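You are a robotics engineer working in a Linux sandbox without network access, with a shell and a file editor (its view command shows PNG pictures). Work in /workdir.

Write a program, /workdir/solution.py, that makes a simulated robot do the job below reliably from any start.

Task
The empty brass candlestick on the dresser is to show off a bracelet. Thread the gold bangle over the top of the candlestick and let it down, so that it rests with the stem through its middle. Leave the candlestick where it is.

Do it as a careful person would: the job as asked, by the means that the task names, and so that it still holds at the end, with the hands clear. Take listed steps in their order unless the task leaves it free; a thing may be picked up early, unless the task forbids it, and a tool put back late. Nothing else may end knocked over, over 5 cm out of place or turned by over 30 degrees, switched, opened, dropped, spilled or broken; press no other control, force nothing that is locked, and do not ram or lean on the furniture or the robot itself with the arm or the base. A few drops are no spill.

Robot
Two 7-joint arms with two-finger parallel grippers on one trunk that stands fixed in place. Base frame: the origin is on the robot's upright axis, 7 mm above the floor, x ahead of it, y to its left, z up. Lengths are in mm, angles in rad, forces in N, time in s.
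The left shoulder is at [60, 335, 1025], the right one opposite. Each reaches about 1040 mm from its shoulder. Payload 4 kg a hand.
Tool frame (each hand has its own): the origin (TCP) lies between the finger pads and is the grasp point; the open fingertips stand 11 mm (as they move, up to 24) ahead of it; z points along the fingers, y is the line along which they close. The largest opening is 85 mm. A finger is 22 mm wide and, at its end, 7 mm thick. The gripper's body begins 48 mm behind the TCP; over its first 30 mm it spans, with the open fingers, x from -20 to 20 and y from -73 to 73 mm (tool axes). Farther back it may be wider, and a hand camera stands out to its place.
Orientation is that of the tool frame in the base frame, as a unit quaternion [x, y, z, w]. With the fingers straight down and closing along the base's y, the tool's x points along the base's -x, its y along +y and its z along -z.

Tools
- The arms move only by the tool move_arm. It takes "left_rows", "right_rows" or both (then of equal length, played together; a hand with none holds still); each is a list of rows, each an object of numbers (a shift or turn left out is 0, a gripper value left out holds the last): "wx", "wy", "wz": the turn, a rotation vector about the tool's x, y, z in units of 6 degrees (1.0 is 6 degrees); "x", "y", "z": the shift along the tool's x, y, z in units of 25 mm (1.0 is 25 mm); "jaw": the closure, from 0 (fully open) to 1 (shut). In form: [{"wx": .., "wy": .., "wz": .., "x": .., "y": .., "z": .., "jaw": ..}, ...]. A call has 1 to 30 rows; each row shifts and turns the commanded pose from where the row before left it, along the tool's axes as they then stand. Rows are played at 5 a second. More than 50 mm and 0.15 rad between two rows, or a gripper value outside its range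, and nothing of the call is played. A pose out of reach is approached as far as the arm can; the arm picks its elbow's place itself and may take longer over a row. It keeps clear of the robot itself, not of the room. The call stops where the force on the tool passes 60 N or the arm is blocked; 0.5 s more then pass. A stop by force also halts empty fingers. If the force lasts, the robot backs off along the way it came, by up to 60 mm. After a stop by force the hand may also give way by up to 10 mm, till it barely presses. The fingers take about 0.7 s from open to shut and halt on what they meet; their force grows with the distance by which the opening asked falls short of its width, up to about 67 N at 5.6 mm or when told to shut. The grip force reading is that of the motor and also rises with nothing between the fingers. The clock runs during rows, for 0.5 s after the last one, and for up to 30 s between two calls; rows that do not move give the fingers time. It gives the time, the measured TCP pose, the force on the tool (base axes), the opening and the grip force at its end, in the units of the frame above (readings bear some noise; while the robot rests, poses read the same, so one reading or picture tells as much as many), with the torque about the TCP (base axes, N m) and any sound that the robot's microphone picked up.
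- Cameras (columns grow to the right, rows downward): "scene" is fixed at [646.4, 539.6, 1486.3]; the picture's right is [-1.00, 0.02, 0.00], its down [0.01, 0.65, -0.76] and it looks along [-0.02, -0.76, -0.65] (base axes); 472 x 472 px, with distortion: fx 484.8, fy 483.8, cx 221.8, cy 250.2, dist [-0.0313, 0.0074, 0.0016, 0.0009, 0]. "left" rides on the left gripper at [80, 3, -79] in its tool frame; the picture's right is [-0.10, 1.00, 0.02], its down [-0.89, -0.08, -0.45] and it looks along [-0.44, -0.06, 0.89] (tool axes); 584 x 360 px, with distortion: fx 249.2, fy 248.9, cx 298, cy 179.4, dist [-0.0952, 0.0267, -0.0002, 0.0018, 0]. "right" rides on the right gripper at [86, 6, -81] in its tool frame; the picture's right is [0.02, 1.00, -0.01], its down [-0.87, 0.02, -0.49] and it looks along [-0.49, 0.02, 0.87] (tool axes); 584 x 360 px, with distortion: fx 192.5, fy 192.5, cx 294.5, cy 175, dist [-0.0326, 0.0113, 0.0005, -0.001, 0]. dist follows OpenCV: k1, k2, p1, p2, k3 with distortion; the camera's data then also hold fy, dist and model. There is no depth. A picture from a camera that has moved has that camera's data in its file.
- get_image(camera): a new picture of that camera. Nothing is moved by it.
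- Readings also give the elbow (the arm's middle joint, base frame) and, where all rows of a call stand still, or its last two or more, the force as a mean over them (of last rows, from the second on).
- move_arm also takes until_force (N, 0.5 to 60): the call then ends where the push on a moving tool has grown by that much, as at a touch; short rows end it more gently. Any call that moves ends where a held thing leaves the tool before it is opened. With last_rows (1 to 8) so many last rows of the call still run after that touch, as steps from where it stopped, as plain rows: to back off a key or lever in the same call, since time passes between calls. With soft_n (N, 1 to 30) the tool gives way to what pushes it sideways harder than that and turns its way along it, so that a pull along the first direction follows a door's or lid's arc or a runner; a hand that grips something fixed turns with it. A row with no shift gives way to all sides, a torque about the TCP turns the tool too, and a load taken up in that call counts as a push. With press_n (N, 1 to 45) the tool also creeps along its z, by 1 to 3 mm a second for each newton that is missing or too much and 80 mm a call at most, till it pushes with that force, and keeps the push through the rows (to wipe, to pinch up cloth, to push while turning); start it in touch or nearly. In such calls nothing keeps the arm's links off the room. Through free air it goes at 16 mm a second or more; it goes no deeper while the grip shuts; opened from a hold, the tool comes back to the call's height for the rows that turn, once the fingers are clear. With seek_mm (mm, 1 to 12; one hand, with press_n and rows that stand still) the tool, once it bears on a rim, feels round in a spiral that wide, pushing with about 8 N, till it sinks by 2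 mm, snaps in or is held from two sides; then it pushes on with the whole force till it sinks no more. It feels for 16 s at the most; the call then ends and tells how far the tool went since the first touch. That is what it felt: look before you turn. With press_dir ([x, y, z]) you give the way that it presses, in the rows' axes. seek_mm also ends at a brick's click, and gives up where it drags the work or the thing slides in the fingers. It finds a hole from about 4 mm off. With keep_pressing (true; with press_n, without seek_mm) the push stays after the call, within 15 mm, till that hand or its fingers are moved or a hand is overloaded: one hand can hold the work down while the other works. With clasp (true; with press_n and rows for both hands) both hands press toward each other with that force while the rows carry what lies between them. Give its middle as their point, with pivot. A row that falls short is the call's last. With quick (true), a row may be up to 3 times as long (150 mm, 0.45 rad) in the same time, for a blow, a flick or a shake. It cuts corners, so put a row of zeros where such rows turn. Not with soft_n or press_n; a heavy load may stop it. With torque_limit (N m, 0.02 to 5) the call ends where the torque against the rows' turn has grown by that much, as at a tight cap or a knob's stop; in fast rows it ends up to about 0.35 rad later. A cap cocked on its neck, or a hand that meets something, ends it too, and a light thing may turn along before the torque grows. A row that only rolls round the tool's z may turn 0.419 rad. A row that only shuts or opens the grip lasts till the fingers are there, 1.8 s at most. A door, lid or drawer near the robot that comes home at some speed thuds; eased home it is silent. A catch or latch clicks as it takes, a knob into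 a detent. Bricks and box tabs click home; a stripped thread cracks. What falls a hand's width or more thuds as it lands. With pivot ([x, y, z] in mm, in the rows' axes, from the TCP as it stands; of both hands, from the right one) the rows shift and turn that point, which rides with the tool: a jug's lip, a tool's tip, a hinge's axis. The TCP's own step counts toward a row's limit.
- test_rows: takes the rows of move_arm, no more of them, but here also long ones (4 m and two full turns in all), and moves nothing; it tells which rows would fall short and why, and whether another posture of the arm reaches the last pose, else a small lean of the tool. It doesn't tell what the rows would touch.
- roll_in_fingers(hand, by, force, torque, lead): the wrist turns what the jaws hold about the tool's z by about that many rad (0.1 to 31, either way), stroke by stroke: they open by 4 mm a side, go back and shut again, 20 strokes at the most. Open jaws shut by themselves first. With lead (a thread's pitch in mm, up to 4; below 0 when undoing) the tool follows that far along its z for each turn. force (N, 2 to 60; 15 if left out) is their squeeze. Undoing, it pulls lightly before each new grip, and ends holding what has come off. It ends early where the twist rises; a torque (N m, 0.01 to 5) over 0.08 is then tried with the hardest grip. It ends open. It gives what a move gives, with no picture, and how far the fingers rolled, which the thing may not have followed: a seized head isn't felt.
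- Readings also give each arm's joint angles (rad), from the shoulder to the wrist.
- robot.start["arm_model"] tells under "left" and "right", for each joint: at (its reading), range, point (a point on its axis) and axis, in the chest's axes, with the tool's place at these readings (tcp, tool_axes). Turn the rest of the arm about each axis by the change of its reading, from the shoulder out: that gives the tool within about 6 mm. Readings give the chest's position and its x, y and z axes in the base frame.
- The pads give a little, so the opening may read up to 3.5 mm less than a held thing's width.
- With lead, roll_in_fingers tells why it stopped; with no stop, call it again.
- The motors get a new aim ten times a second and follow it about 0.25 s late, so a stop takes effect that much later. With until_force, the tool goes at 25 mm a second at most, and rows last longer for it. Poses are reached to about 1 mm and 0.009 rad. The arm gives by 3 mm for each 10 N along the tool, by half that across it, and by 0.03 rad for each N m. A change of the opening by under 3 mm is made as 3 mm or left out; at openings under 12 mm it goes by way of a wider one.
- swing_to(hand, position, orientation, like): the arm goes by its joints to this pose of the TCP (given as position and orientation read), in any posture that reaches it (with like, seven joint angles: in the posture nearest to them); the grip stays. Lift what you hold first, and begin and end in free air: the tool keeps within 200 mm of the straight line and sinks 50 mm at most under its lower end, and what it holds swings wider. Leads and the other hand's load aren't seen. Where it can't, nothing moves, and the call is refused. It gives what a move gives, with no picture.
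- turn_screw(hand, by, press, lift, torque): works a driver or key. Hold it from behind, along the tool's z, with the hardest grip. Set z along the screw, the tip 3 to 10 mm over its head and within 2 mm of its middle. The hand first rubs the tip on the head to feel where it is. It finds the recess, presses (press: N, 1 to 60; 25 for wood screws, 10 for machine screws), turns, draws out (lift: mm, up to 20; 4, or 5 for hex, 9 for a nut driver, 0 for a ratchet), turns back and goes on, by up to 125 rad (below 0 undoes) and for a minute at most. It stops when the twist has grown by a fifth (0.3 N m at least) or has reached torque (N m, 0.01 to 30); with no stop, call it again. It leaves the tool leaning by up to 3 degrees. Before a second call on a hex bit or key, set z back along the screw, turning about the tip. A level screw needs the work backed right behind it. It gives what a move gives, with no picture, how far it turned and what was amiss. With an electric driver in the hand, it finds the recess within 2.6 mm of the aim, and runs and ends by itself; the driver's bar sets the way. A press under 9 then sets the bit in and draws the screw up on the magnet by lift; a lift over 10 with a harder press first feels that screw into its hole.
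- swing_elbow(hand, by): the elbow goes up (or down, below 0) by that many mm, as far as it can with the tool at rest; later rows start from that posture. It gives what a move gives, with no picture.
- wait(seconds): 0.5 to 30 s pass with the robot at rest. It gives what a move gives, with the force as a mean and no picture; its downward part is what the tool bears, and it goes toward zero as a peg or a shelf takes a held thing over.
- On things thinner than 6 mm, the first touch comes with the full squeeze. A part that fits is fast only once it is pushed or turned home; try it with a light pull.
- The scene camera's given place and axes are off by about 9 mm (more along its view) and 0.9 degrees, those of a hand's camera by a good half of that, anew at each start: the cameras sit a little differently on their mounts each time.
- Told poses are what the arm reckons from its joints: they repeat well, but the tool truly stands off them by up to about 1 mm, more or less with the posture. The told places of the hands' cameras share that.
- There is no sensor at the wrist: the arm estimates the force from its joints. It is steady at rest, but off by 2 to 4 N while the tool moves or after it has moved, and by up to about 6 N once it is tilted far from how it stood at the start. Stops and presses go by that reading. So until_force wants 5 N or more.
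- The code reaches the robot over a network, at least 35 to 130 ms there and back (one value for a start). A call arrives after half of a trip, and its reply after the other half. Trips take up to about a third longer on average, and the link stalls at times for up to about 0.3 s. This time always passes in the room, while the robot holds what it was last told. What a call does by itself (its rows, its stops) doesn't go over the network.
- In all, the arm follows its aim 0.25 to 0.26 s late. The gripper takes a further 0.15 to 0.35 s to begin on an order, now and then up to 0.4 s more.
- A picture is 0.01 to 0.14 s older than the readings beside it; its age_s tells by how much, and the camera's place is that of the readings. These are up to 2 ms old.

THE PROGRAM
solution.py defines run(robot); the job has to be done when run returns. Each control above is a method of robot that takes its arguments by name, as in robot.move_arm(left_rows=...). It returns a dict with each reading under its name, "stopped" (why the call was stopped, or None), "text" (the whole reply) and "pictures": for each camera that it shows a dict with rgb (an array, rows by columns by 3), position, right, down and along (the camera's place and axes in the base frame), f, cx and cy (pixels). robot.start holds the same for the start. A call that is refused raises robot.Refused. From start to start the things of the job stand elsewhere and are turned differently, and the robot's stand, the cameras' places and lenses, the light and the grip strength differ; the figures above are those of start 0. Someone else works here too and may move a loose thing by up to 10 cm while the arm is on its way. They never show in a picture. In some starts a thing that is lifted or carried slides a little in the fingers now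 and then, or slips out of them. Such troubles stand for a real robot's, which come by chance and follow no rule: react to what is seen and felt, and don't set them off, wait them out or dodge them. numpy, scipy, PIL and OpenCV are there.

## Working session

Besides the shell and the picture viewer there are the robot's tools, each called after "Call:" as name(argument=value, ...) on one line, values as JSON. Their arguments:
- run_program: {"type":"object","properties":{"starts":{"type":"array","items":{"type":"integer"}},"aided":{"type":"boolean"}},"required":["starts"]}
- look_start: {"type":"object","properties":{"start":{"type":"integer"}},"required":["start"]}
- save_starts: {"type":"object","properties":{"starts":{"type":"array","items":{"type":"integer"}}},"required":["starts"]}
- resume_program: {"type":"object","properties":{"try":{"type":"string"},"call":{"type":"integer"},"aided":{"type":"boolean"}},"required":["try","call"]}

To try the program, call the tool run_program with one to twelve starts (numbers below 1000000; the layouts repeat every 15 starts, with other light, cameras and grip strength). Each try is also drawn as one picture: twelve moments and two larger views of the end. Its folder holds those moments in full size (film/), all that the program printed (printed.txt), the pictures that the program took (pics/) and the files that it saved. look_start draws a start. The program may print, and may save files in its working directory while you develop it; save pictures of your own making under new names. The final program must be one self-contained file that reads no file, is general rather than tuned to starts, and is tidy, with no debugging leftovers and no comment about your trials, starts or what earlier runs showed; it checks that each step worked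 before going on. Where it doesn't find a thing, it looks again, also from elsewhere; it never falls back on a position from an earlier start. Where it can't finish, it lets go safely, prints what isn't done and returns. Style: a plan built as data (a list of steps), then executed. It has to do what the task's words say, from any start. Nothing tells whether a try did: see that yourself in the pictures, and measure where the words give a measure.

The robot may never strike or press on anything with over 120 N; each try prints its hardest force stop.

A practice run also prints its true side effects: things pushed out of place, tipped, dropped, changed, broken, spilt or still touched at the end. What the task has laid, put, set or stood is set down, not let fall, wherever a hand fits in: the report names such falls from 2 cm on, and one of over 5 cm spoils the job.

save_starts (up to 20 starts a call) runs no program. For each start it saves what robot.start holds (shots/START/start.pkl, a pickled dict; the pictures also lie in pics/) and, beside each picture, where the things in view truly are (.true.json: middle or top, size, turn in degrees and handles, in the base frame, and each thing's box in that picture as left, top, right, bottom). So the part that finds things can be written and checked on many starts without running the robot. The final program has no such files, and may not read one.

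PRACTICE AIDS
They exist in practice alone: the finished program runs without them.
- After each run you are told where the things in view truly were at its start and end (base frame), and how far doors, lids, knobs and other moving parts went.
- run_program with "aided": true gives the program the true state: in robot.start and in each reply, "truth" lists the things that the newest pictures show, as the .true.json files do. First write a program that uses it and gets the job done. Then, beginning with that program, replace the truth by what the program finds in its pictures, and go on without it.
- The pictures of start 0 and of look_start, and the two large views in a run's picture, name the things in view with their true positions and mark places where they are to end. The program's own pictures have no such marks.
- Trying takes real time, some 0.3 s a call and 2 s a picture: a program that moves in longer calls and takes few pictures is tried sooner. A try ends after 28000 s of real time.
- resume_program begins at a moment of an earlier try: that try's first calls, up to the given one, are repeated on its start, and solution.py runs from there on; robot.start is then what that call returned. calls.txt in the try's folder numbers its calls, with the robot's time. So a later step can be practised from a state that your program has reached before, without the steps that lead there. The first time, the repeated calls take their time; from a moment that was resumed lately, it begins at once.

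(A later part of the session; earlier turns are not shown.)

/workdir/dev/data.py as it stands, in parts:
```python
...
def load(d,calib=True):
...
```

View /workdir/dev/a.png

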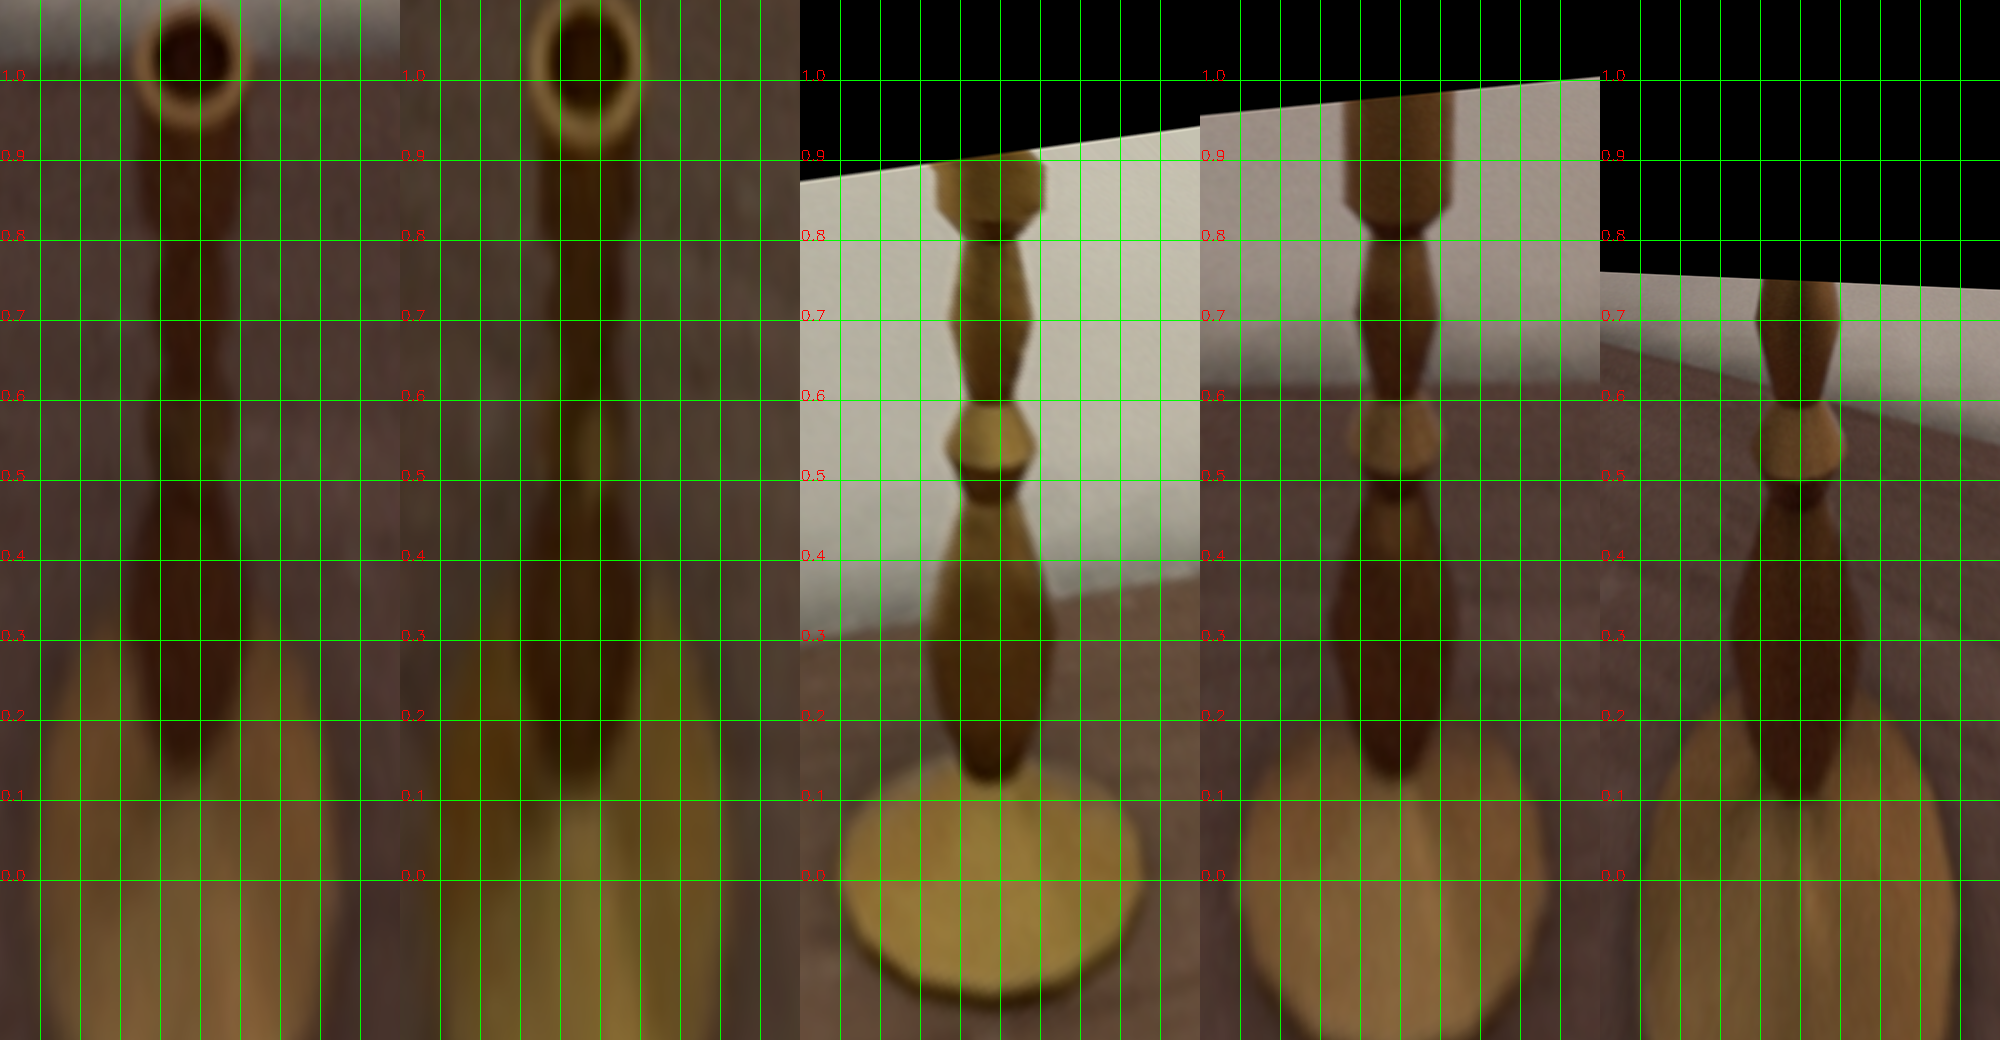

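```bash
cd /workdir && ls -la . dev runs shots | head -120 && cat dev/lib.py
```

```text
.:
total 36
drwxr-xr-x  7 agent agent 4096 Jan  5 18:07 .
drwxr-xr-x 22 root  root  4096 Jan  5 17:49 ..
drwxr-xr-x  2 agent agent 4096 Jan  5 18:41 dev
drwxr-xr-x  2 agent agent 4096 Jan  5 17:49 pics
drwxr-xr-x 35 agent agent 4096 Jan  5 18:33 runs
drwxr-xr-x 22 agent agent 4096 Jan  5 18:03 shots
-rw-r--r--  1 agent agent 7810 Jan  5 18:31 solution.py
drwxr-xr-x  3 agent agent 4096 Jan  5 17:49 start0

dev:
total 14564
drwxr-xr-x 2 agent agent    4096 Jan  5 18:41 .
drwxr-xr-x 7 agent agent    4096 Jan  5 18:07 ..
-rw-r--r-- 1 agent agent 1616504 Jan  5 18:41 a.png
-rw-r--r-- 1 agent agent     724 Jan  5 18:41 data.py
-rw-r--r-- 1 agent agent     748 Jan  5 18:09 e1.py
-rw-r--r-- 1 agent agent    3658 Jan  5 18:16 e2.py
-rw-r--r-- 1 agent agent    3060 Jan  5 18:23 e3.py
-rw-r--r-- 1 agent agent    3676 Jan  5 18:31 e4.py
-rw-r--r-- 1 agent agent     790 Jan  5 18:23 inhand.py
-rw-r--r-- 1 agent agent    4134 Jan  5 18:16 lib.py
-rw-r--r-- 1 agent agent 3973597 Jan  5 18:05 m_left0.png
-rw-r--r-- 1 agent agent 4139020 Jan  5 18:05 m_right0.png
-rw-r--r-- 1 agent agent 2560530 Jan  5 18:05 m_scene0.png
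-rw-r--r-- 1 agent agent 2549147 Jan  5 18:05 m_scene1.png
-rw-r--r-- 1 agent agent     616 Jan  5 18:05 mont.py
-rw-r--r-- 1 agent agent    4339 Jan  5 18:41 p1.py
-rw-r--r-- 1 agent agent     954 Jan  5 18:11 sheet.py
-rw-r--r-- 1 agent agent     933 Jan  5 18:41 t.py

runs:
total 140
drwxr-xr-x 35 agent agent 4096 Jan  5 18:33 .
drwxr-xr-x  7 agent agent 4096 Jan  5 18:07 ..
drwxr-xr-x  4 agent agent 4096 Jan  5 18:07 002_start10
drwxr-xr-x  4 agent agent 4096 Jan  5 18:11 003_start10
drwxr-xr-x  4 agent agent 4096 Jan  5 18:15 004_start10
drwxr-xr-x  4 agent agent 4096 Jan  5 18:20 005_start0
drwxr-xr-x  4 agent agent 4096 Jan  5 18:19 005_start1
drwxr-xr-x  4 agent agent 4096 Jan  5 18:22 005_start12
drwxr-xr-x  4 agent agent 4096 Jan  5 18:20 005_start13
drwxr-xr-x  4 agent agent 4096 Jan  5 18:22 005_start2
drwxr-xr-x  4 agent agent 4096 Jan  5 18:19 005_start3
drwxr-xr-x  4 agent agent 4096 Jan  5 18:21 005_start4
drwxr-xr-x  4 agent agent 4096 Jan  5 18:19 005_start5
drwxr-xr-x  4 agent agent 4096 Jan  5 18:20 005_start6
drwxr-xr-x  4 agent agent 4096 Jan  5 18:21 005_start7
drwxr-xr-x  4 agent agent 4096 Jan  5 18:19 005_start8
drwxr-xr-x  4 agent agent 4096 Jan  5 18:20 005_start9
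drwxr-xr-x  4 agent agent 4096 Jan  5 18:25 006_start1
drwxr-xr-x  4 agent agent 4096 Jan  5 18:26 006_start12
drwxr-xr-x  4 agent agent 4096 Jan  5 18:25 006_start3
drwxr-xr-x  4 agent agent 4096 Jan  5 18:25 006_start4
drwxr-xr-x  4 agent agent 4096 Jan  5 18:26 006_start6
drwxr-xr-x  4 agent agent 4096 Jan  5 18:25 006_start9
drwxr-xr-x  4 agent agent 4096 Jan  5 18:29 007_start1
drwxr-xr-x  4 agent agent 4096 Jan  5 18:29 007_start12
drwxr-xr-x  4 agent agent 4096 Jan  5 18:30 007_start3
drwxr-xr-x  4 agent agent 4096 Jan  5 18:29 007_start4
drwxr-xr-x  4 agent agent 4096 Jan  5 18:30 007_start6
drwxr-xr-x  4 agent agent 4096 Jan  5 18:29 007_start9
drwxr-xr-x  4 agent agent 4096 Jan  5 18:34 008_start1
drwxr-xr-x  4 agent agent 4096 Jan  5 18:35 008_start12
drwxr-xr-x  4 agent agent 4096 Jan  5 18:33 008_start3
drwxr-xr-x  4 agent agent 4096 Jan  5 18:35 008_start4
drwxr-xr-x  4 agent agent 4096 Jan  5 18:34 008_start6
drwxr-xr-x  4 agent agent 4096 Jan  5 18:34 008_start9

shots:
total 88
drwxr-xr-x 22 agent agent 4096 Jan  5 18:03 .
drwxr-xr-x  7 agent agent 4096 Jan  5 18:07 ..
drwxr-xr-x  3 agent agent 4096 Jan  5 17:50 0
drwxr-xr-x  3 agent agent 4096 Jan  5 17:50 1
drwxr-xr-x  3 agent agent 4096 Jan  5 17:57 10
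drwxr-xr-x  3 agent agent 4096 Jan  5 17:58 11
drwxr-xr-x  3 agent agent 4096 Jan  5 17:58 12
drwxr-xr-x  3 agent agent 4096 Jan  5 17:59 13
drwxr-xr-x  3 agent agent 4096 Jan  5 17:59 14
drwxr-xr-x  3 agent agent 4096 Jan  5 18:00 15
drwxr-xr-x  3 agent agent 4096 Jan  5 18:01 16
drwxr-xr-x  3 agent agent 4096 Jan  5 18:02 17
drwxr-xr-x  3 agent agent 4096 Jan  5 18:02 18
drwxr-xr-x  3 agent agent 4096 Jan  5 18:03 19
drwxr-xr-x  3 agent agent 4096 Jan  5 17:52 2
drwxr-xr-x  3 agent agent 4096 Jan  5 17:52 3
drwxr-xr-x  3 agent agent 4096 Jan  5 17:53 4
drwxr-xr-x  3 agent agent 4096 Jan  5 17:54 5
drwxr-xr-x  3 agent agent 4096 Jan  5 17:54 6
drwxr-xr-x  3 agent agent 4096 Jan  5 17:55 7
drwxr-xr-x  3 agent agent 4096 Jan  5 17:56 8
drwxr-xr-x  3 agent agent 4096 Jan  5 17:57 9
import numpy as np, pickle, time
from scipy.spatial.transform import Rotation as Rot
LOG=[]
def frame(az,tilt):
    az,tilt=np.radians(az),np.radians(tilt)
    h=np.array([np.cos(az),np.sin(az),0]);u=np.array([0,0,1.])
    z=np.sin(tilt)*h-np.cos(tilt)*u; x=np.cos(tilt)*h+np.sin(tilt)*u
    return np.column_stack([x,np.cross(z,x),z])
class B:
    def __init__(s,robot): s.r=robot; s.last=robot.start; LOG.append(('start',robot.start))
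    def note(s,tag,rep,show=False):
        LOG.append((tag,rep))
        if 'left_position' in rep: s.last=rep
        if show: print(tag,rep['text'],list(rep.keys()),list(rep.get('pictures',{})))
        return rep
    def brief(s,tag,h):
        r=s.last; print(tag,'t',r['clock'],r[h+'_position'],'F',r[h+'_ft_force'],'w',r[h+'_grip_width'],r[h+'_gripper_force'],(r['stopped'] or '')[:90],[(k,v) for k,v in r.items() if 'sound' in k or 'hear' in k])
    def pose(s,h): return np.array(s.last[h+'_position']),Rot.from_quat(s.last[h+'_orientation']).as_matrix()
    def rows(s,h,p,R,step=40,turn=0.12):
        p0,R0=s.pose(h)
        if R is None: R=R0
        w=Rot.from_matrix(R0.T@R).as_rotvec(); d=np.array(p,float)-p0
        n=int(max(1,np.ceil(np.linalg.norm(d)/step),np.ceil(np.linalg.norm(w)/turn)))
        out=[];Rk=R0
        for i in range(n):
            t=Rk.T@d/n/25; ww=w/n/np.radians(6)
            out.append(dict(x=t[0],y=t[1],z=t[2],wx=ww[0],wy=ww[1],wz=ww[2])); Rk=Rk@Rot.from_rotvec(w/n).as_matrix()
        return [{k:float(v) for k,v in r.items()} for r in out]
    def go(s,tag,h,p,R=None,step=40,jaw=None,show=False,**k):
        rows=s.rows(h,p,R,step)
        if jaw is not None: rows[0]['jaw']=jaw
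        for i in range(0,len(rows),30):
            rep=s.note(tag,s.r.move_arm(**{h+'_rows':rows[i:i+30]},**k),show)
            if rep['stopped']: break
        s.brief(tag,h); return rep
    def jaw(s,tag,h,j,show=False):
        rep=s.note(tag,s.r.move_arm(**{h+'_rows':[dict(jaw=j)]}),show); s.brief(tag,h); return rep
    def swing(s,tag,h,p,R,show=False,**k):
        rep=s.note(tag,s.r.swing_to(hand=h,position=[float(v) for v in p],orientation=[float(v) for v in Rot.from_matrix(R).as_quat()],**k),show)
        s.brief(tag,h); print('   q',rep[h+'_joint angles'],rep[h+'_elbow']); return rep
    def pic(s,tag,c,show=False): return s.note(tag,s.r.get_image(camera=c),show)
def dump(): pickle.dump(LOG,open('log.pkl','wb'))
def rodr(a,t):
    K=np.array([[0,-a[2],a[1]],[a[2],0,-a[0]],[-a[1],a[0],0]]); return np.eye(3)+np.sin(t)*K+(1-np.cos(t))*K@K
class Kin:
    def __init__(s,start,h):
        m=start['arm_model'][h]; s.at=np.array(m['at']); s.rng=np.array(m['range']); C=np.array(start['chest axes']).T; c=np.array(start['chest position'])
        s.pt=np.array(m['point'])@C.T+c; s.ax=np.array(m['axis'])@C.T; s.ax/=np.linalg.norm(s.ax,axis=1)[:,None]
        s.tcp=C@m['tcp']+c; s.R=C@np.array(m['tool_axes']).T; s.side=1 if h=='left' else -1
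    def fk(s,q):
        R=np.eye(3);t=np.zeros(3);P=[];A=[]
        for i in range(7):
            P.append(R@s.pt[i]+t);A.append(R@s.ax[i]); Ri=rodr(s.ax[i],q[i]-s.at[i])
            t=t+R@(s.pt[i]-Ri@s.pt[i]);R=R@Ri
        return R@s.tcp+t,R@s.R,np.array(P),np.array(A)
    def ik(s,p,R,q,up=True,n=80):
        q=np.array(q,float)
        for it in range(n):
            p0,R0,P,A=s.fk(q)
            e=np.r_[(p-p0)/300,Rot.from_matrix(R@R0.T).as_rotvec()]
            J=np.vstack([np.cross(A,p0-P).T/300,A.T]); Ji=J.T@np.linalg.inv(J@J.T+1e-3*np.eye(6))
            dq=Ji@e
            if up and it<n-10:
                g=np.zeros(7); g[:3]=np.cross(A[:3],P[3]-P[:3])@np.array([0,0.3*s.side,1])/400
                dq+=(np.eye(7)-Ji@J)@g*0.5
            q=np.clip(q+dq*min(1,0.3/np.abs(dq).max()),s.rng[:,0]+.03,s.rng[:,1]-.03)
        return q,np.linalg.norm(e),P
import cv2
def proj(p,X):
    R=np.array([p['right'],p['down'],p['along']]); c=(np.asarray(X,float)-p['position'])@R.T
    x=c[...,0]/c[...,2];y=c[...,1]/c[...,2];k1,k2,p1,p2,k3=p['dist'];r=x*x+y*y;g=1+r*(k1+r*(k2+r*k3))
    return np.stack([p['f']*(x*g+2*p1*x*y+p2*(r+2*x*x))+p['cx'],p['fy']*(y*g+p1*(r+2*y*y)+2*p2*x*y)+p['cy']],-1)
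```

```bash
cd /workdir && cat dev/p1.py dev/data.py dev/sheet.py
```

```text
import cv2
import numpy as np
from scipy.optimize import minimize
from scipy.spatial.transform import Rotation

UP = np.array([0.0, 0.0, 1.0])

def polish(score, start, steps):
    """Climbs from `start` to the nearest maximum of `score`."""
    start, steps = np.asarray(start, float), np.asarray(steps, float)
    simplex = np.vstack([np.zeros(len(start)), np.eye(len(start))])
    best = minimize(lambda u: -score(start + u * steps), simplex[0], method="Nelder-Mead",
                    options=dict(initial_simplex=simplex, xatol=0.03, fatol=1e-3, maxfev=400))
    return start + best.x * steps, -best.fun

class View:
    """An undistorted picture with its camera's pose."""
    def __init__(self, picture, shift=0.0):
        self.f = picture["f"]
        lens = np.array([[self.f, 0, picture["cx"]], [0, picture.get("fy", self.f), picture["cy"]], [0, 0, 1]])
        rgb = np.ascontiguousarray(picture["rgb"])
        maps = cv2.initUndistortRectifyMap(lens, np.asarray(picture.get("dist", np.zeros(5)), float), None, lens,
                                           rgb.shape[1::-1], cv2.CV_32FC1)
        self.rgb = cv2.remap(rgb, *maps, cv2.INTER_CUBIC, borderMode=cv2.BORDER_REPLICATE).astype(np.float32)
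        self.place = np.asarray(picture["position"], float) + shift
        self.matrix = lens @ np.array([picture["right"], picture["down"], picture["along"]])
        soft = cv2.GaussianBlur(self.rgb, (0, 0), 0.7)
        self.light = np.log(soft.mean(2) + 8)
        self.gold = np.log((soft[..., 1] + 12) / (soft[..., 2] + 12))

    def pixels(self, points):
        h = (points - self.place) @ self.matrix.T
        return np.where(h[..., 2:] > 1, h[..., :2] / np.maximum(h[..., 2:], 1), -99.0)

    def sample(self, image, points):
        """The image's values at 3-D points; NaN outside the picture."""
        uv = self.pixels(points)
        return map_coordinates(image, [uv[..., 1], uv[..., 0]], order=1, cval=np.nan)
from scipy.ndimage import map_coordinates

def pad_edges(opening, G):
    """Pairs of points (light side, dark side) along the visible edges of the open pads, in the tool frame."""
    inner,outer,rear,tip,low=G
    face = opening / 2
    edges = [((11, face + inner, rear+2), (11, face + inner, tip-3), (0, 1.2, 0)),
             ((11, face + outer, rear+2), (11, face + outer, tip-11), (0, -1.2, 0)),
             ((11, face + inner+1, rear), (11, face + outer-1, rear), (0, 0, 1.3)),
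             ((-8, face, tip), (8, face, tip), (0, 0, 2.2)),
             ((low, face, rear+6), (low, face, tip-3), (0, -1.2, 0))]
    on = np.array([np.linspace(a, b, 8) for a, b, _ in edges])
    across = np.array([c for _, _, c in edges])[:, None]
    pairs = np.array([on + across, on - across])
    return np.concatenate([pairs, pairs * [1, -1, 1]], axis=1)

def camera_shift(view, tcp, axes, opening, G, x0=None):
    pairs = pad_edges(opening,G)
    def score(shift):
        points = tcp + (pairs - np.asarray(shift)[..., None, None, None, :]) @ axes.T
        values = view.sample(view.light, points)
        return np.nan_to_num(np.tanh((values[..., 0, :, :] - values[..., 1, :, :]) / 0.8)).mean((-1, -2))
    if x0 is None:
        grid = np.mgrid[-12:12.1:1.5, -12:12.1:1.5, -15:15.1:1.5].reshape(3, -1).T
        x0=grid[np.argmax(score(grid))]
    return polish(score, x0, [0.7] * 3)

PADG=[1.55,7.17,-26.4,10,-9.8]
TUBE = 0.2   # the bangle's thickness per unit of its mid-line radius
ACROSS = np.array([-1.3, -0.9, -0.5, -0.17, 0.17, 0.5, 0.9, 1.3])
ANGLES = np.linspace(0, 2 * np.pi, 48, endpoint=False)
CIRCLE = np.column_stack([np.cos(ANGLES), np.sin(ANGLES), 0 * ANGLES])

def ring_ridge(view, centre, radius, circle=CIRCLE):
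    """How much more golden than its two sides a circle is, at points all round it."""
    width = np.hypot(TUBE * radius, 2.2 * np.linalg.norm(centre - view.place) / view.f)
    g = view.sample(view.gold, centre + (radius + width * ACROSS)[:, None, None] * circle)
    crest = (g[3] + g[4]) / 2
    return crest - (g[0] + g[1] + 0.5*g[2]) / 2.5, crest - (0.5*g[5] + g[6] + g[7]) / 2.5

def ring_score(views, centre, radius, circle=CIRCLE):
    total = 0.0
    for view in views:
        a, b = ring_ridge(view, centre, radius, circle)
        total += np.nan_to_num(np.tanh(np.sqrt(np.maximum(a,0)*np.maximum(b,0))/0.4)).mean()
    return total / len(views)
from p1 import *
import pickle,glob,time
np.set_printoptions(precision=2,suppress=True,linewidth=200)
def load(d,calib=True):
    L=pickle.load(open(d+'/log.pkl','rb')); out=[]; sh={}; T={}
    for t,r in L:
        if 'clock' in r: last=r
        for x in r.get('truth',[]): T[x['name']]=x
        for h,p in r['pictures'].items():
            if h=='scene' or t=='start': continue
            tcp,R,w=np.array(last[h+'_position']),Rotation.from_quat(last[h+'_orientation']).as_matrix(),last[h+'_grip_width']
            if h not in sh: sh[h]=camera_shift(View(p),tcp,R,w,PADG)[0]
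            v=View(p,R@sh[h] if calib else 0); v.tag=t; v.h=h; v.tcp=tcp; v.R=R; v.w=w; v.T=dict(T); v.sh=sh[h]; out.append(v)
    return out
import pickle,sys,cv2,numpy as np,glob
def sheet(ims,cols,out):
    H=max(i.shape[0] for i in ims);W=max(i.shape[1] for i in ims)
    ims=[cv2.copyMakeBorder(i,0,H-i.shape[0],0,W-i.shape[1],0) for i in ims]
    while len(ims)%cols: ims.append(ims[0]*0)
    cv2.imwrite(out,np.vstack([np.hstack(ims[i:i+cols]) for i in range(0,len(ims),cols)]))
if __name__=='__main__':
    L=pickle.load(open(glob.glob(sys.argv[1]+'/**/log.pkl',recursive=True)[0],'rb')); sc=float(sys.argv[3]) if len(sys.argv)>3 else 1
    ims=[]
    for i,(t,r) in enumerate(L[1:],1):
        for c,p in r.get('pictures',{}).items():
            if len(sys.argv)>4 and c not in sys.argv[4]: continue
            im=p['rgb'][:,:,::-1]; im=cv2.resize(im,None,fx=sc*360/im.shape[0],fy=sc*360/im.shape[0],interpolation=cv2.INTER_CUBIC if sc>1 else cv2.INTER_AREA); cv2.putText(im,f'{i} {t} {c}',(4,16),0,.55,(0,255,0),1); ims.append(im)
    sheet(ims,int(sys.argv[2]),'/workdir/dev/a.png')
```

```bash
cd /workdir && cat dev/e4.py dev/e2.py dev/inhand.py
```

```text
import sys
def tip(w): return 11+np.sqrt(57.5**2-(w/2-5.5)**2)-44
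def jw(w): return float(np.clip(1-w/85.3,0,1))
CH={(850,5):('right',10,10),(965,37):('left',-20,-40),(812,70):('left',0,-10),(684,-304):('right',20,0),(907,-224):('right',20,0),(732,-63):('left',-20,-80),(801,111):('right',30,30),(656,-285):('right',20,0),(939,-72):('right',25,35),(656,-358):('right',10,10),(948,-144):('right',20,10),(981,-10):('right',20,20),(650,-47):('left',-20,-10),(896,-281):('right',10,15),(822,-289):('right',20,0)}
CH[(965,37)]=('right',20,38); CH[(732,-63)]=('right',20,20)
def run(robot):
    sys.stdout=open('out.txt','w')
    b=B(robot); up=np.array([0,0,1.])
    def sw(t,h,p,R):
        q,e,P=Kin(robot.start,h).ik(np.array(p),R,[0,0.3,0,1.6,0,0.3,0])
        return b.swing(t,h,p,R,like=[float(v) for v in q])
    def truth(n):
        T={}
        for _,r in LOG[::-1]:
            for t in r.get('truth',[]): T.setdefault(t['name'],t)
        return T[n]
    try:
        sw('a','left',[500,420,1300],frame(-10,50)); sw('a','right',[500,-420,1300],frame(10,50))
        C=truth('candlestick'); c=np.array(C['centre'])
        h,a1,a2=CH[min(CH,key=lambda k:np.hypot(*(c[:2]-k)))]
        G=truth('bangle bracelet'); g=np.array(G['centre']); D=G['size'][0]; z0=G['foot_top_z'][0]
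        o='left' if h=='right' else 'right'; sg=1 if h=='right' else -1
        a1=35*sg
        def fwd(a): return np.array([np.cos(np.radians(a)),np.sin(np.radians(a)),0])
        TB=63
        R=frame(a1,TB); fw=fwd(a1); RA=frame(a1-90*sg,25); fa=fwd(a1-90*sg)
        offA=np.array([-11,sg*D*.455,tip(6)])+RA.T@(2.8*up+2*fa)
        off=np.array([1,0,tip(D)-12])
        b.go('highA',o,g-RA@offA+300*up-60*fa,frame(a1-90*sg,45))
        b.go('lowA',o,g-RA@offA+30*up,RA,jaw=jw(26)); b.pic('lowA',o)
        g=np.array(truth('bangle bracelet')['centre'])
        b.go('low2',o,g-RA@offA+8*up,RA)
        b.go('high',h,g-R@off+300*up-110*fw,R)
        b.go('low',h,g-R@off+45*up-70*fw,R); b.pic('low',h)
        b.go('touchA',o,g-RA@offA-12*up,RA,step=1.5,until_force=5)
        b.jaw('pinch',o,1); b.pic('pinch',o)
        b.go('touch',h,g-R@off+17*up,R,step=15); b.pic('touch',h); b.pic('touch','scene')
        pa,_=b.pose(o)
        b.go('raise',o,pa+17*up,RA,step=10)
        b.jaw('grip',h,1); b.pic('grip',h); b.pic('grip',o)
        b.jaw('free',o,jw(24))
        b.go('awayA',o,pa+50*up,RA,step=15)
        b.go('awayA',o,pa+300*up-120*fa,frame(a1-90*sg,45))
        b.go('park',o,[500,450*sg,1250],frame(-10*sg,55))
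        p,_=b.pose(h)
        b.go('lift',h,p+30*up,R,step=10); b.pic('lift',h)
        top=C['foot_top_z'][1]
        b.go('lift',h,p+130*up,R,step=30)
        b.go('lift',h,p+(top-z0+70)*up,R,step=30)
        R=frame(a2,TB); fw=fwd(a2)
        c=np.r_[truth('candlestick')['centre'][:2],top]
        b.go('over1',h,c-R@off+90*up-90*fw,R,step=30); b.pic('over1',h)
        b.go('over2',h,c-R@off+30*up-70*fw,R,step=30); b.pic('over2',h)
        c=np.r_[truth('candlestick')['centre'][:2],top]
        b.go('over',h,c-R@off+25*up,R,step=30); b.pic('over',h)
        if b.last[h+'_grip_width']<40: return
        b.go('in',h,c-R@off-20*up,R,step=10)
        b.go('down',h,np.r_[c[:2],z0+110]-R@off,R,step=15); b.pic('down',h)
        if b.last[h+'_grip_width']<40: return
        b.go('down',h,np.r_[c[:2],z0+35]-R@off,R,step=15); b.pic('down',h)
        if b.last[h+'_grip_width']<40: return
        b.go('set',h,np.r_[c[:2],z0+0]-R@off,R,step=2,until_force=5); b.pic('set',h)
        b.jaw('open',h,0)
        p,_=b.pose(h)
        b.go('out',h,p+10*up,R,step=5)
        b.go('out',h,p-70*fw+40*up,R,step=15); b.pic('out',h)
    finally: dump(); sys.stdout.flush()
def tip(w): return 11+np.sqrt(57.5**2-(w/2-5.5)**2)-44
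def jw(w): return float(np.clip(1-w/85.3,0,1))
CH={(850,5):('right',10,10),(965,37):('right',20,48),(812,70):('left',0,-10),(684,-304):('right',20,0),(907,-224):('right',20,0),(732,-63):('right',20,20),(801,111):('right',30,30),(656,-285):('right',20,0),(939,-72):('right',25,35),(656,-358):('right',10,10),(948,-144):('right',20,10),(981,-10):('right',20,20),(650,-47):('left',-20,-10),(896,-281):('right',10,15),(822,-289):('right',20,0)}
def run(robot):
    b=B(robot); up=np.array([0,0,1.])
    def sw(t,h,p,R):
        q,e,P=Kin(robot.start,h).ik(np.array(p),R,[0,0.3,0,1.6,0,0.3,0]); print('plan',q.round(2),e)
        return b.swing(t,h,p,R,like=[float(v) for v in q])
    def truth(n):
        T={}
        for _,r in LOG[::-1]:
            for t in r.get('truth',[]): T.setdefault(t['name'],t)
        print('   ',n,T[n]['centre'],T[n]['tilt']); return T[n]
    def both(tag,x,y,z,az,tilt):
        l=b.rows('left',[x,y,z],frame(-az,tilt)); r=b.rows('right',[x,-y,z],frame(az,tilt)); n=max(len(l),len(r))
        b.note(tag,robot.move_arm(left_rows=l+[{}]*(n-len(l)),right_rows=r+[{}]*(n-len(r)))); b.brief(tag,'left'); b.brief(tag,'right'); print(b.last['left_joint angles'],b.last['right_joint angles'])
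    try:
        Z=truth('bangle bracelet')['foot_top_z'][0]+470
        sw('a','left',[500,420,1300],frame(-10,50)); sw('a','right',[500,-420,1300],frame(10,50))
        for i,v in enumerate([None,(500,130,1300,0,50),(740,130,Z,5,48),(740,450,Z,0,48)]):
            if v: both('sv',*v)
            b.pic('sv','left'); b.pic('sv','right')
        both('back',480,450,1300,0,50)
        C=truth('candlestick'); c=np.array(C['centre'])
        h,a1,a2=CH[min(CH,key=lambda k:np.hypot(*(c[:2]-k)))]
        G=truth('bangle bracelet'); g=np.array(G['centre']); D=G['size'][0]; z0=G['foot_top_z'][0]
        R=frame(a1,60); fw=np.array([np.cos(np.radians(a1)),np.sin(np.radians(a1)),0])
        off=np.array([-11,0,tip(D)])+R.T@(2.8*up-1.5*fw)
        b.go('high',h,g-R@off+300*up-60*fw,R); b.pic('high',h)
        b.go('mid',h,g-R@off+130*up-60*fw,R); b.pic('mid',h)
        g=np.array(truth('bangle bracelet')['centre'])
        w=min(85,D+16)
        b.go('low',h,g-R@off+35*up-25*fw,R,jaw=jw(w)); b.pic('low',h)
        g=np.array(truth('bangle bracelet')['centre'])
        b.go('low2',h,g-R@off+10*up,R); pass
        b.go('touch',h,g-R@off-8*up,R,step=1.5,until_force=5); b.pic('touch',h)
        p,_=b.pose(h); p=np.r_[(g-R@off)[:2],p[2]+(tip(D)-tip(w))*0.5]
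        b.go('ease',h,p,R)
        b.jaw('grip',h,jw(D-8)); pass
        b.go('lift',h,p+30*up,R,step=10); b.pic('lift',h); truth('bangle bracelet')
        top=C['foot_top_z'][1]
        b.go('lift',h,p+(top-z0+90)*up,R,step=30)
        R=frame(a2,60); fw=np.array([np.cos(np.radians(a2)),np.sin(np.radians(a2)),0])
        c=np.r_[truth('candlestick')['centre'][:2],top]
        b.go('over1',h,c-R@off+90*up-90*fw,R,step=30); b.pic('over1',h)
        b.go('over2',h,c-R@off+30*up-70*fw,R,step=30); b.pic('over2',h)
        c=np.r_[truth('candlestick')['centre'][:2],top]
        b.go('over',h,c-R@off+25*up,R,step=30); b.pic('over',h); truth('bangle bracelet')
        b.go('in',h,c-R@off-20*up,R,step=10); b.pic('in',h)
        b.go('down',h,np.r_[c[:2],z0+35]-R@off,R,step=15); b.pic('down',h)
        b.go('set',h,np.r_[c[:2],z0+4]-R@off,R,step=2,until_force=5); b.pic('set',h); truth('bangle bracelet')
        b.jaw('open',h,0); pass
        p,_=b.pose(h)
        b.go('out',h,p-70*fw+40*up,R,step=15); b.pic('out',h)
        b.go('out',h,p-70*fw+300*up,R); b.pic('out',h); truth('bangle bracelet')
    finally: dump()
from lib import *
import sys,glob
for d in sorted(glob.glob(f'/workdir/runs/{sys.argv[1]}_*')):
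    L=pickle.load(open(d+'/log.pkl','rb')); print(d[-10:]); on=False; o=[]
    h=[list(r['pictures'])[0] for t,r in L if t=='low' and r['pictures']][0]; prev=None
    for t,r in L:
        if t=='touch': on=True
        G=[x for x in r.get('truth',[]) if x['name'][0:4]=='bang']
        if on and 'clock' in r and G and t!='out':
            R=Rot.from_quat(r[h+'_orientation']).as_matrix(); y=R[:,1]; f=np.cross([0,0,1],y); v=np.array(G[0]['centre'])-r[h+'_position']
            o.append(f"{t}({v@f:.0f},{v@y:.0f},{v[2]:.0f} t{G[0]['tilt']} w{r[h+'_grip_width']}{' LOST' if 'left the tool' in (r['stopped'] or '') else ''})")
            if 'LOST' in o[-1]: break
    print('  ',' '.join(o))
```

```bash
cd /workdir && python dev/sheet.py runs/005_start1 4 0.8 left,right; ls runs/008_start1 runs/008_start1/film; python -c "
import pickle
s=pickle.load(open('shots/1/start.pkl','rb')); print(s.keys()); print({k:v for k,v in s['pictures']['scene'].items() if k!='rgb'}); print(s['arm_model'])"; cat shots/1/pics/*scene.true.json | head -60
```

```text
runs/008_start1:
calls.txt
film
film.png
log.pkl
out.txt
pics
printed.txt
solution.py

runs/008_start1/film:
00_0s.png
01_6s.png
02_13s.png
03_24s.png
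04_30s.png
05_33s.png
06_38s.png
07_44s.png
08_50s.png
09_61s.png
10_66s.png
11_68s.png
dict_keys(['stopped', 'text', 'clock', 'left_position', 'left_orientation', 'left_ft_force', 'left_torque', 'left_grip_width', 'left_gripper_force', 'left_joint angles', 'left_elbow', 'right_position', 'right_orientation', 'right_ft_force', 'right_torque', 'right_grip_width', 'right_gripper_force', 'right_joint angles', 'right_elbow', 'chest position', 'chest axes', 'pictures', 'arm_model'])
{'position': array([ 664.7,  598.2, 1693.5]), 'right': array([-0.9996,  0.0286,  0.    ]), 'down': array([ 0.0204,  0.7137, -0.7001]), 'along': array([-0.02  , -0.6998, -0.714 ]), 'f': 355.3, 'cx': 233.3, 'cy': 234.5, 'fy': 354.4, 'dist': array([-0.0413,  0.0199,  0.0013, -0.0002,  0.    ]), 'model': 'radial', 'age_s': 0.116}
{'left': {'at': [0.48607, 0.01274, -0.01937, 1.31772, 0.0, 1.81043, 2.63597], 'range': [[-3.05433, 3.05433], [-2.19911, 2.19911], [-3.05433, 3.05433], [0.03491, 2.53073], [-3.05433, 3.05433], [-2.04204, 2.04204], [-3.05433, 3.05433]], 'point': [[60.0, 330.0, -128.4], [62.5, 334.8, 0.0], [67.9, 339.1, 210.4], [67.1, 332.3, 420.7], [241.2, 228.7, 470.3], [331.1, 178.8, 495.6], [331.1, 178.5, 328.1]], 'axis': [[0.0, 0.0, -1.0], [0.4671, 0.8842, 0.0], [0.0112, -0.0059, 0.9999], [0.4841, 0.875, -0.0002], [0.8499, -0.4702, 0.238], [0.4841, 0.875, -0.0002], [0.0005, -0.0005, -1.0]], 'slides': [False, False, False, False, False, False, False], 'tcp': [331.2, 178.5, 186.1], 'tool_axes': [[-1.0, -0.0003, -0.0005], [-0.0003, 1.0, -0.0005], [0.0005, -0.0005, -1.0]]}, 'right': {'at': [0.52639, 0.09582, -0.05847, 1.22924, 0.00646, 1.81462, 2.56127], 'range': [[-3.05433, 3.05433], [-2.19911, 2.19911], [-3.05433, 3.05433], [0.03491, 2.53073], [-3.05433, 3.05433], [-2.04204, 2.04204], [-3.05433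, 3.05433]], 'point': [[60.0, -330.0, -128.4], [62.7, -334.6, 0.0], [83.3, -330.0, 209.4], [97.2, -314.6, 418.9], [262.4, -198.0, 469.6], [348.1, -141.3, 495.4], [348.4, -141.0, 328.0]], 'axis': [[0.0, 0.0, 1.0], [-0.5024, 0.8647, 0.0], [-0.0827, -0.0481, -0.9954], [-0.5518, 0.8339, 0.0056], [-0.8096, -0.5341, -0.2435], [-0.5505, 0.8348, -0.0007], [-0.0022, -0.0006, 1.0]], 'slides': [False, False, False, False, False, False, False], 'tcp': [348.7, -140.9, 185.9], 'tool_axes': [[-1.0, -0.0027, -0.0022], [-0.0027, 1.0, 0.0006], [0.0022, 0.0006, -1.0]]}}
{"time_s": 0.0, "things": [{"name": "bangle bracelet", "centre": [708.0, 51.0, 828.0], "size": [66.0, 6.0, 66.0], "yaw": 1.0, "tilt": 90, "foot_top_z": [825.0, 831.0], "box": [202, 305, 225, 326]}, {"name": "candlestick", "centre": [965.0, 37.0, 922.0], "size": [74.0, 74.0, 195.0], "yaw": 140.0, "tilt": 0, "foot_top_z": [825.0, 1020.0], "box": [99, 266, 137, 325]}]}
```

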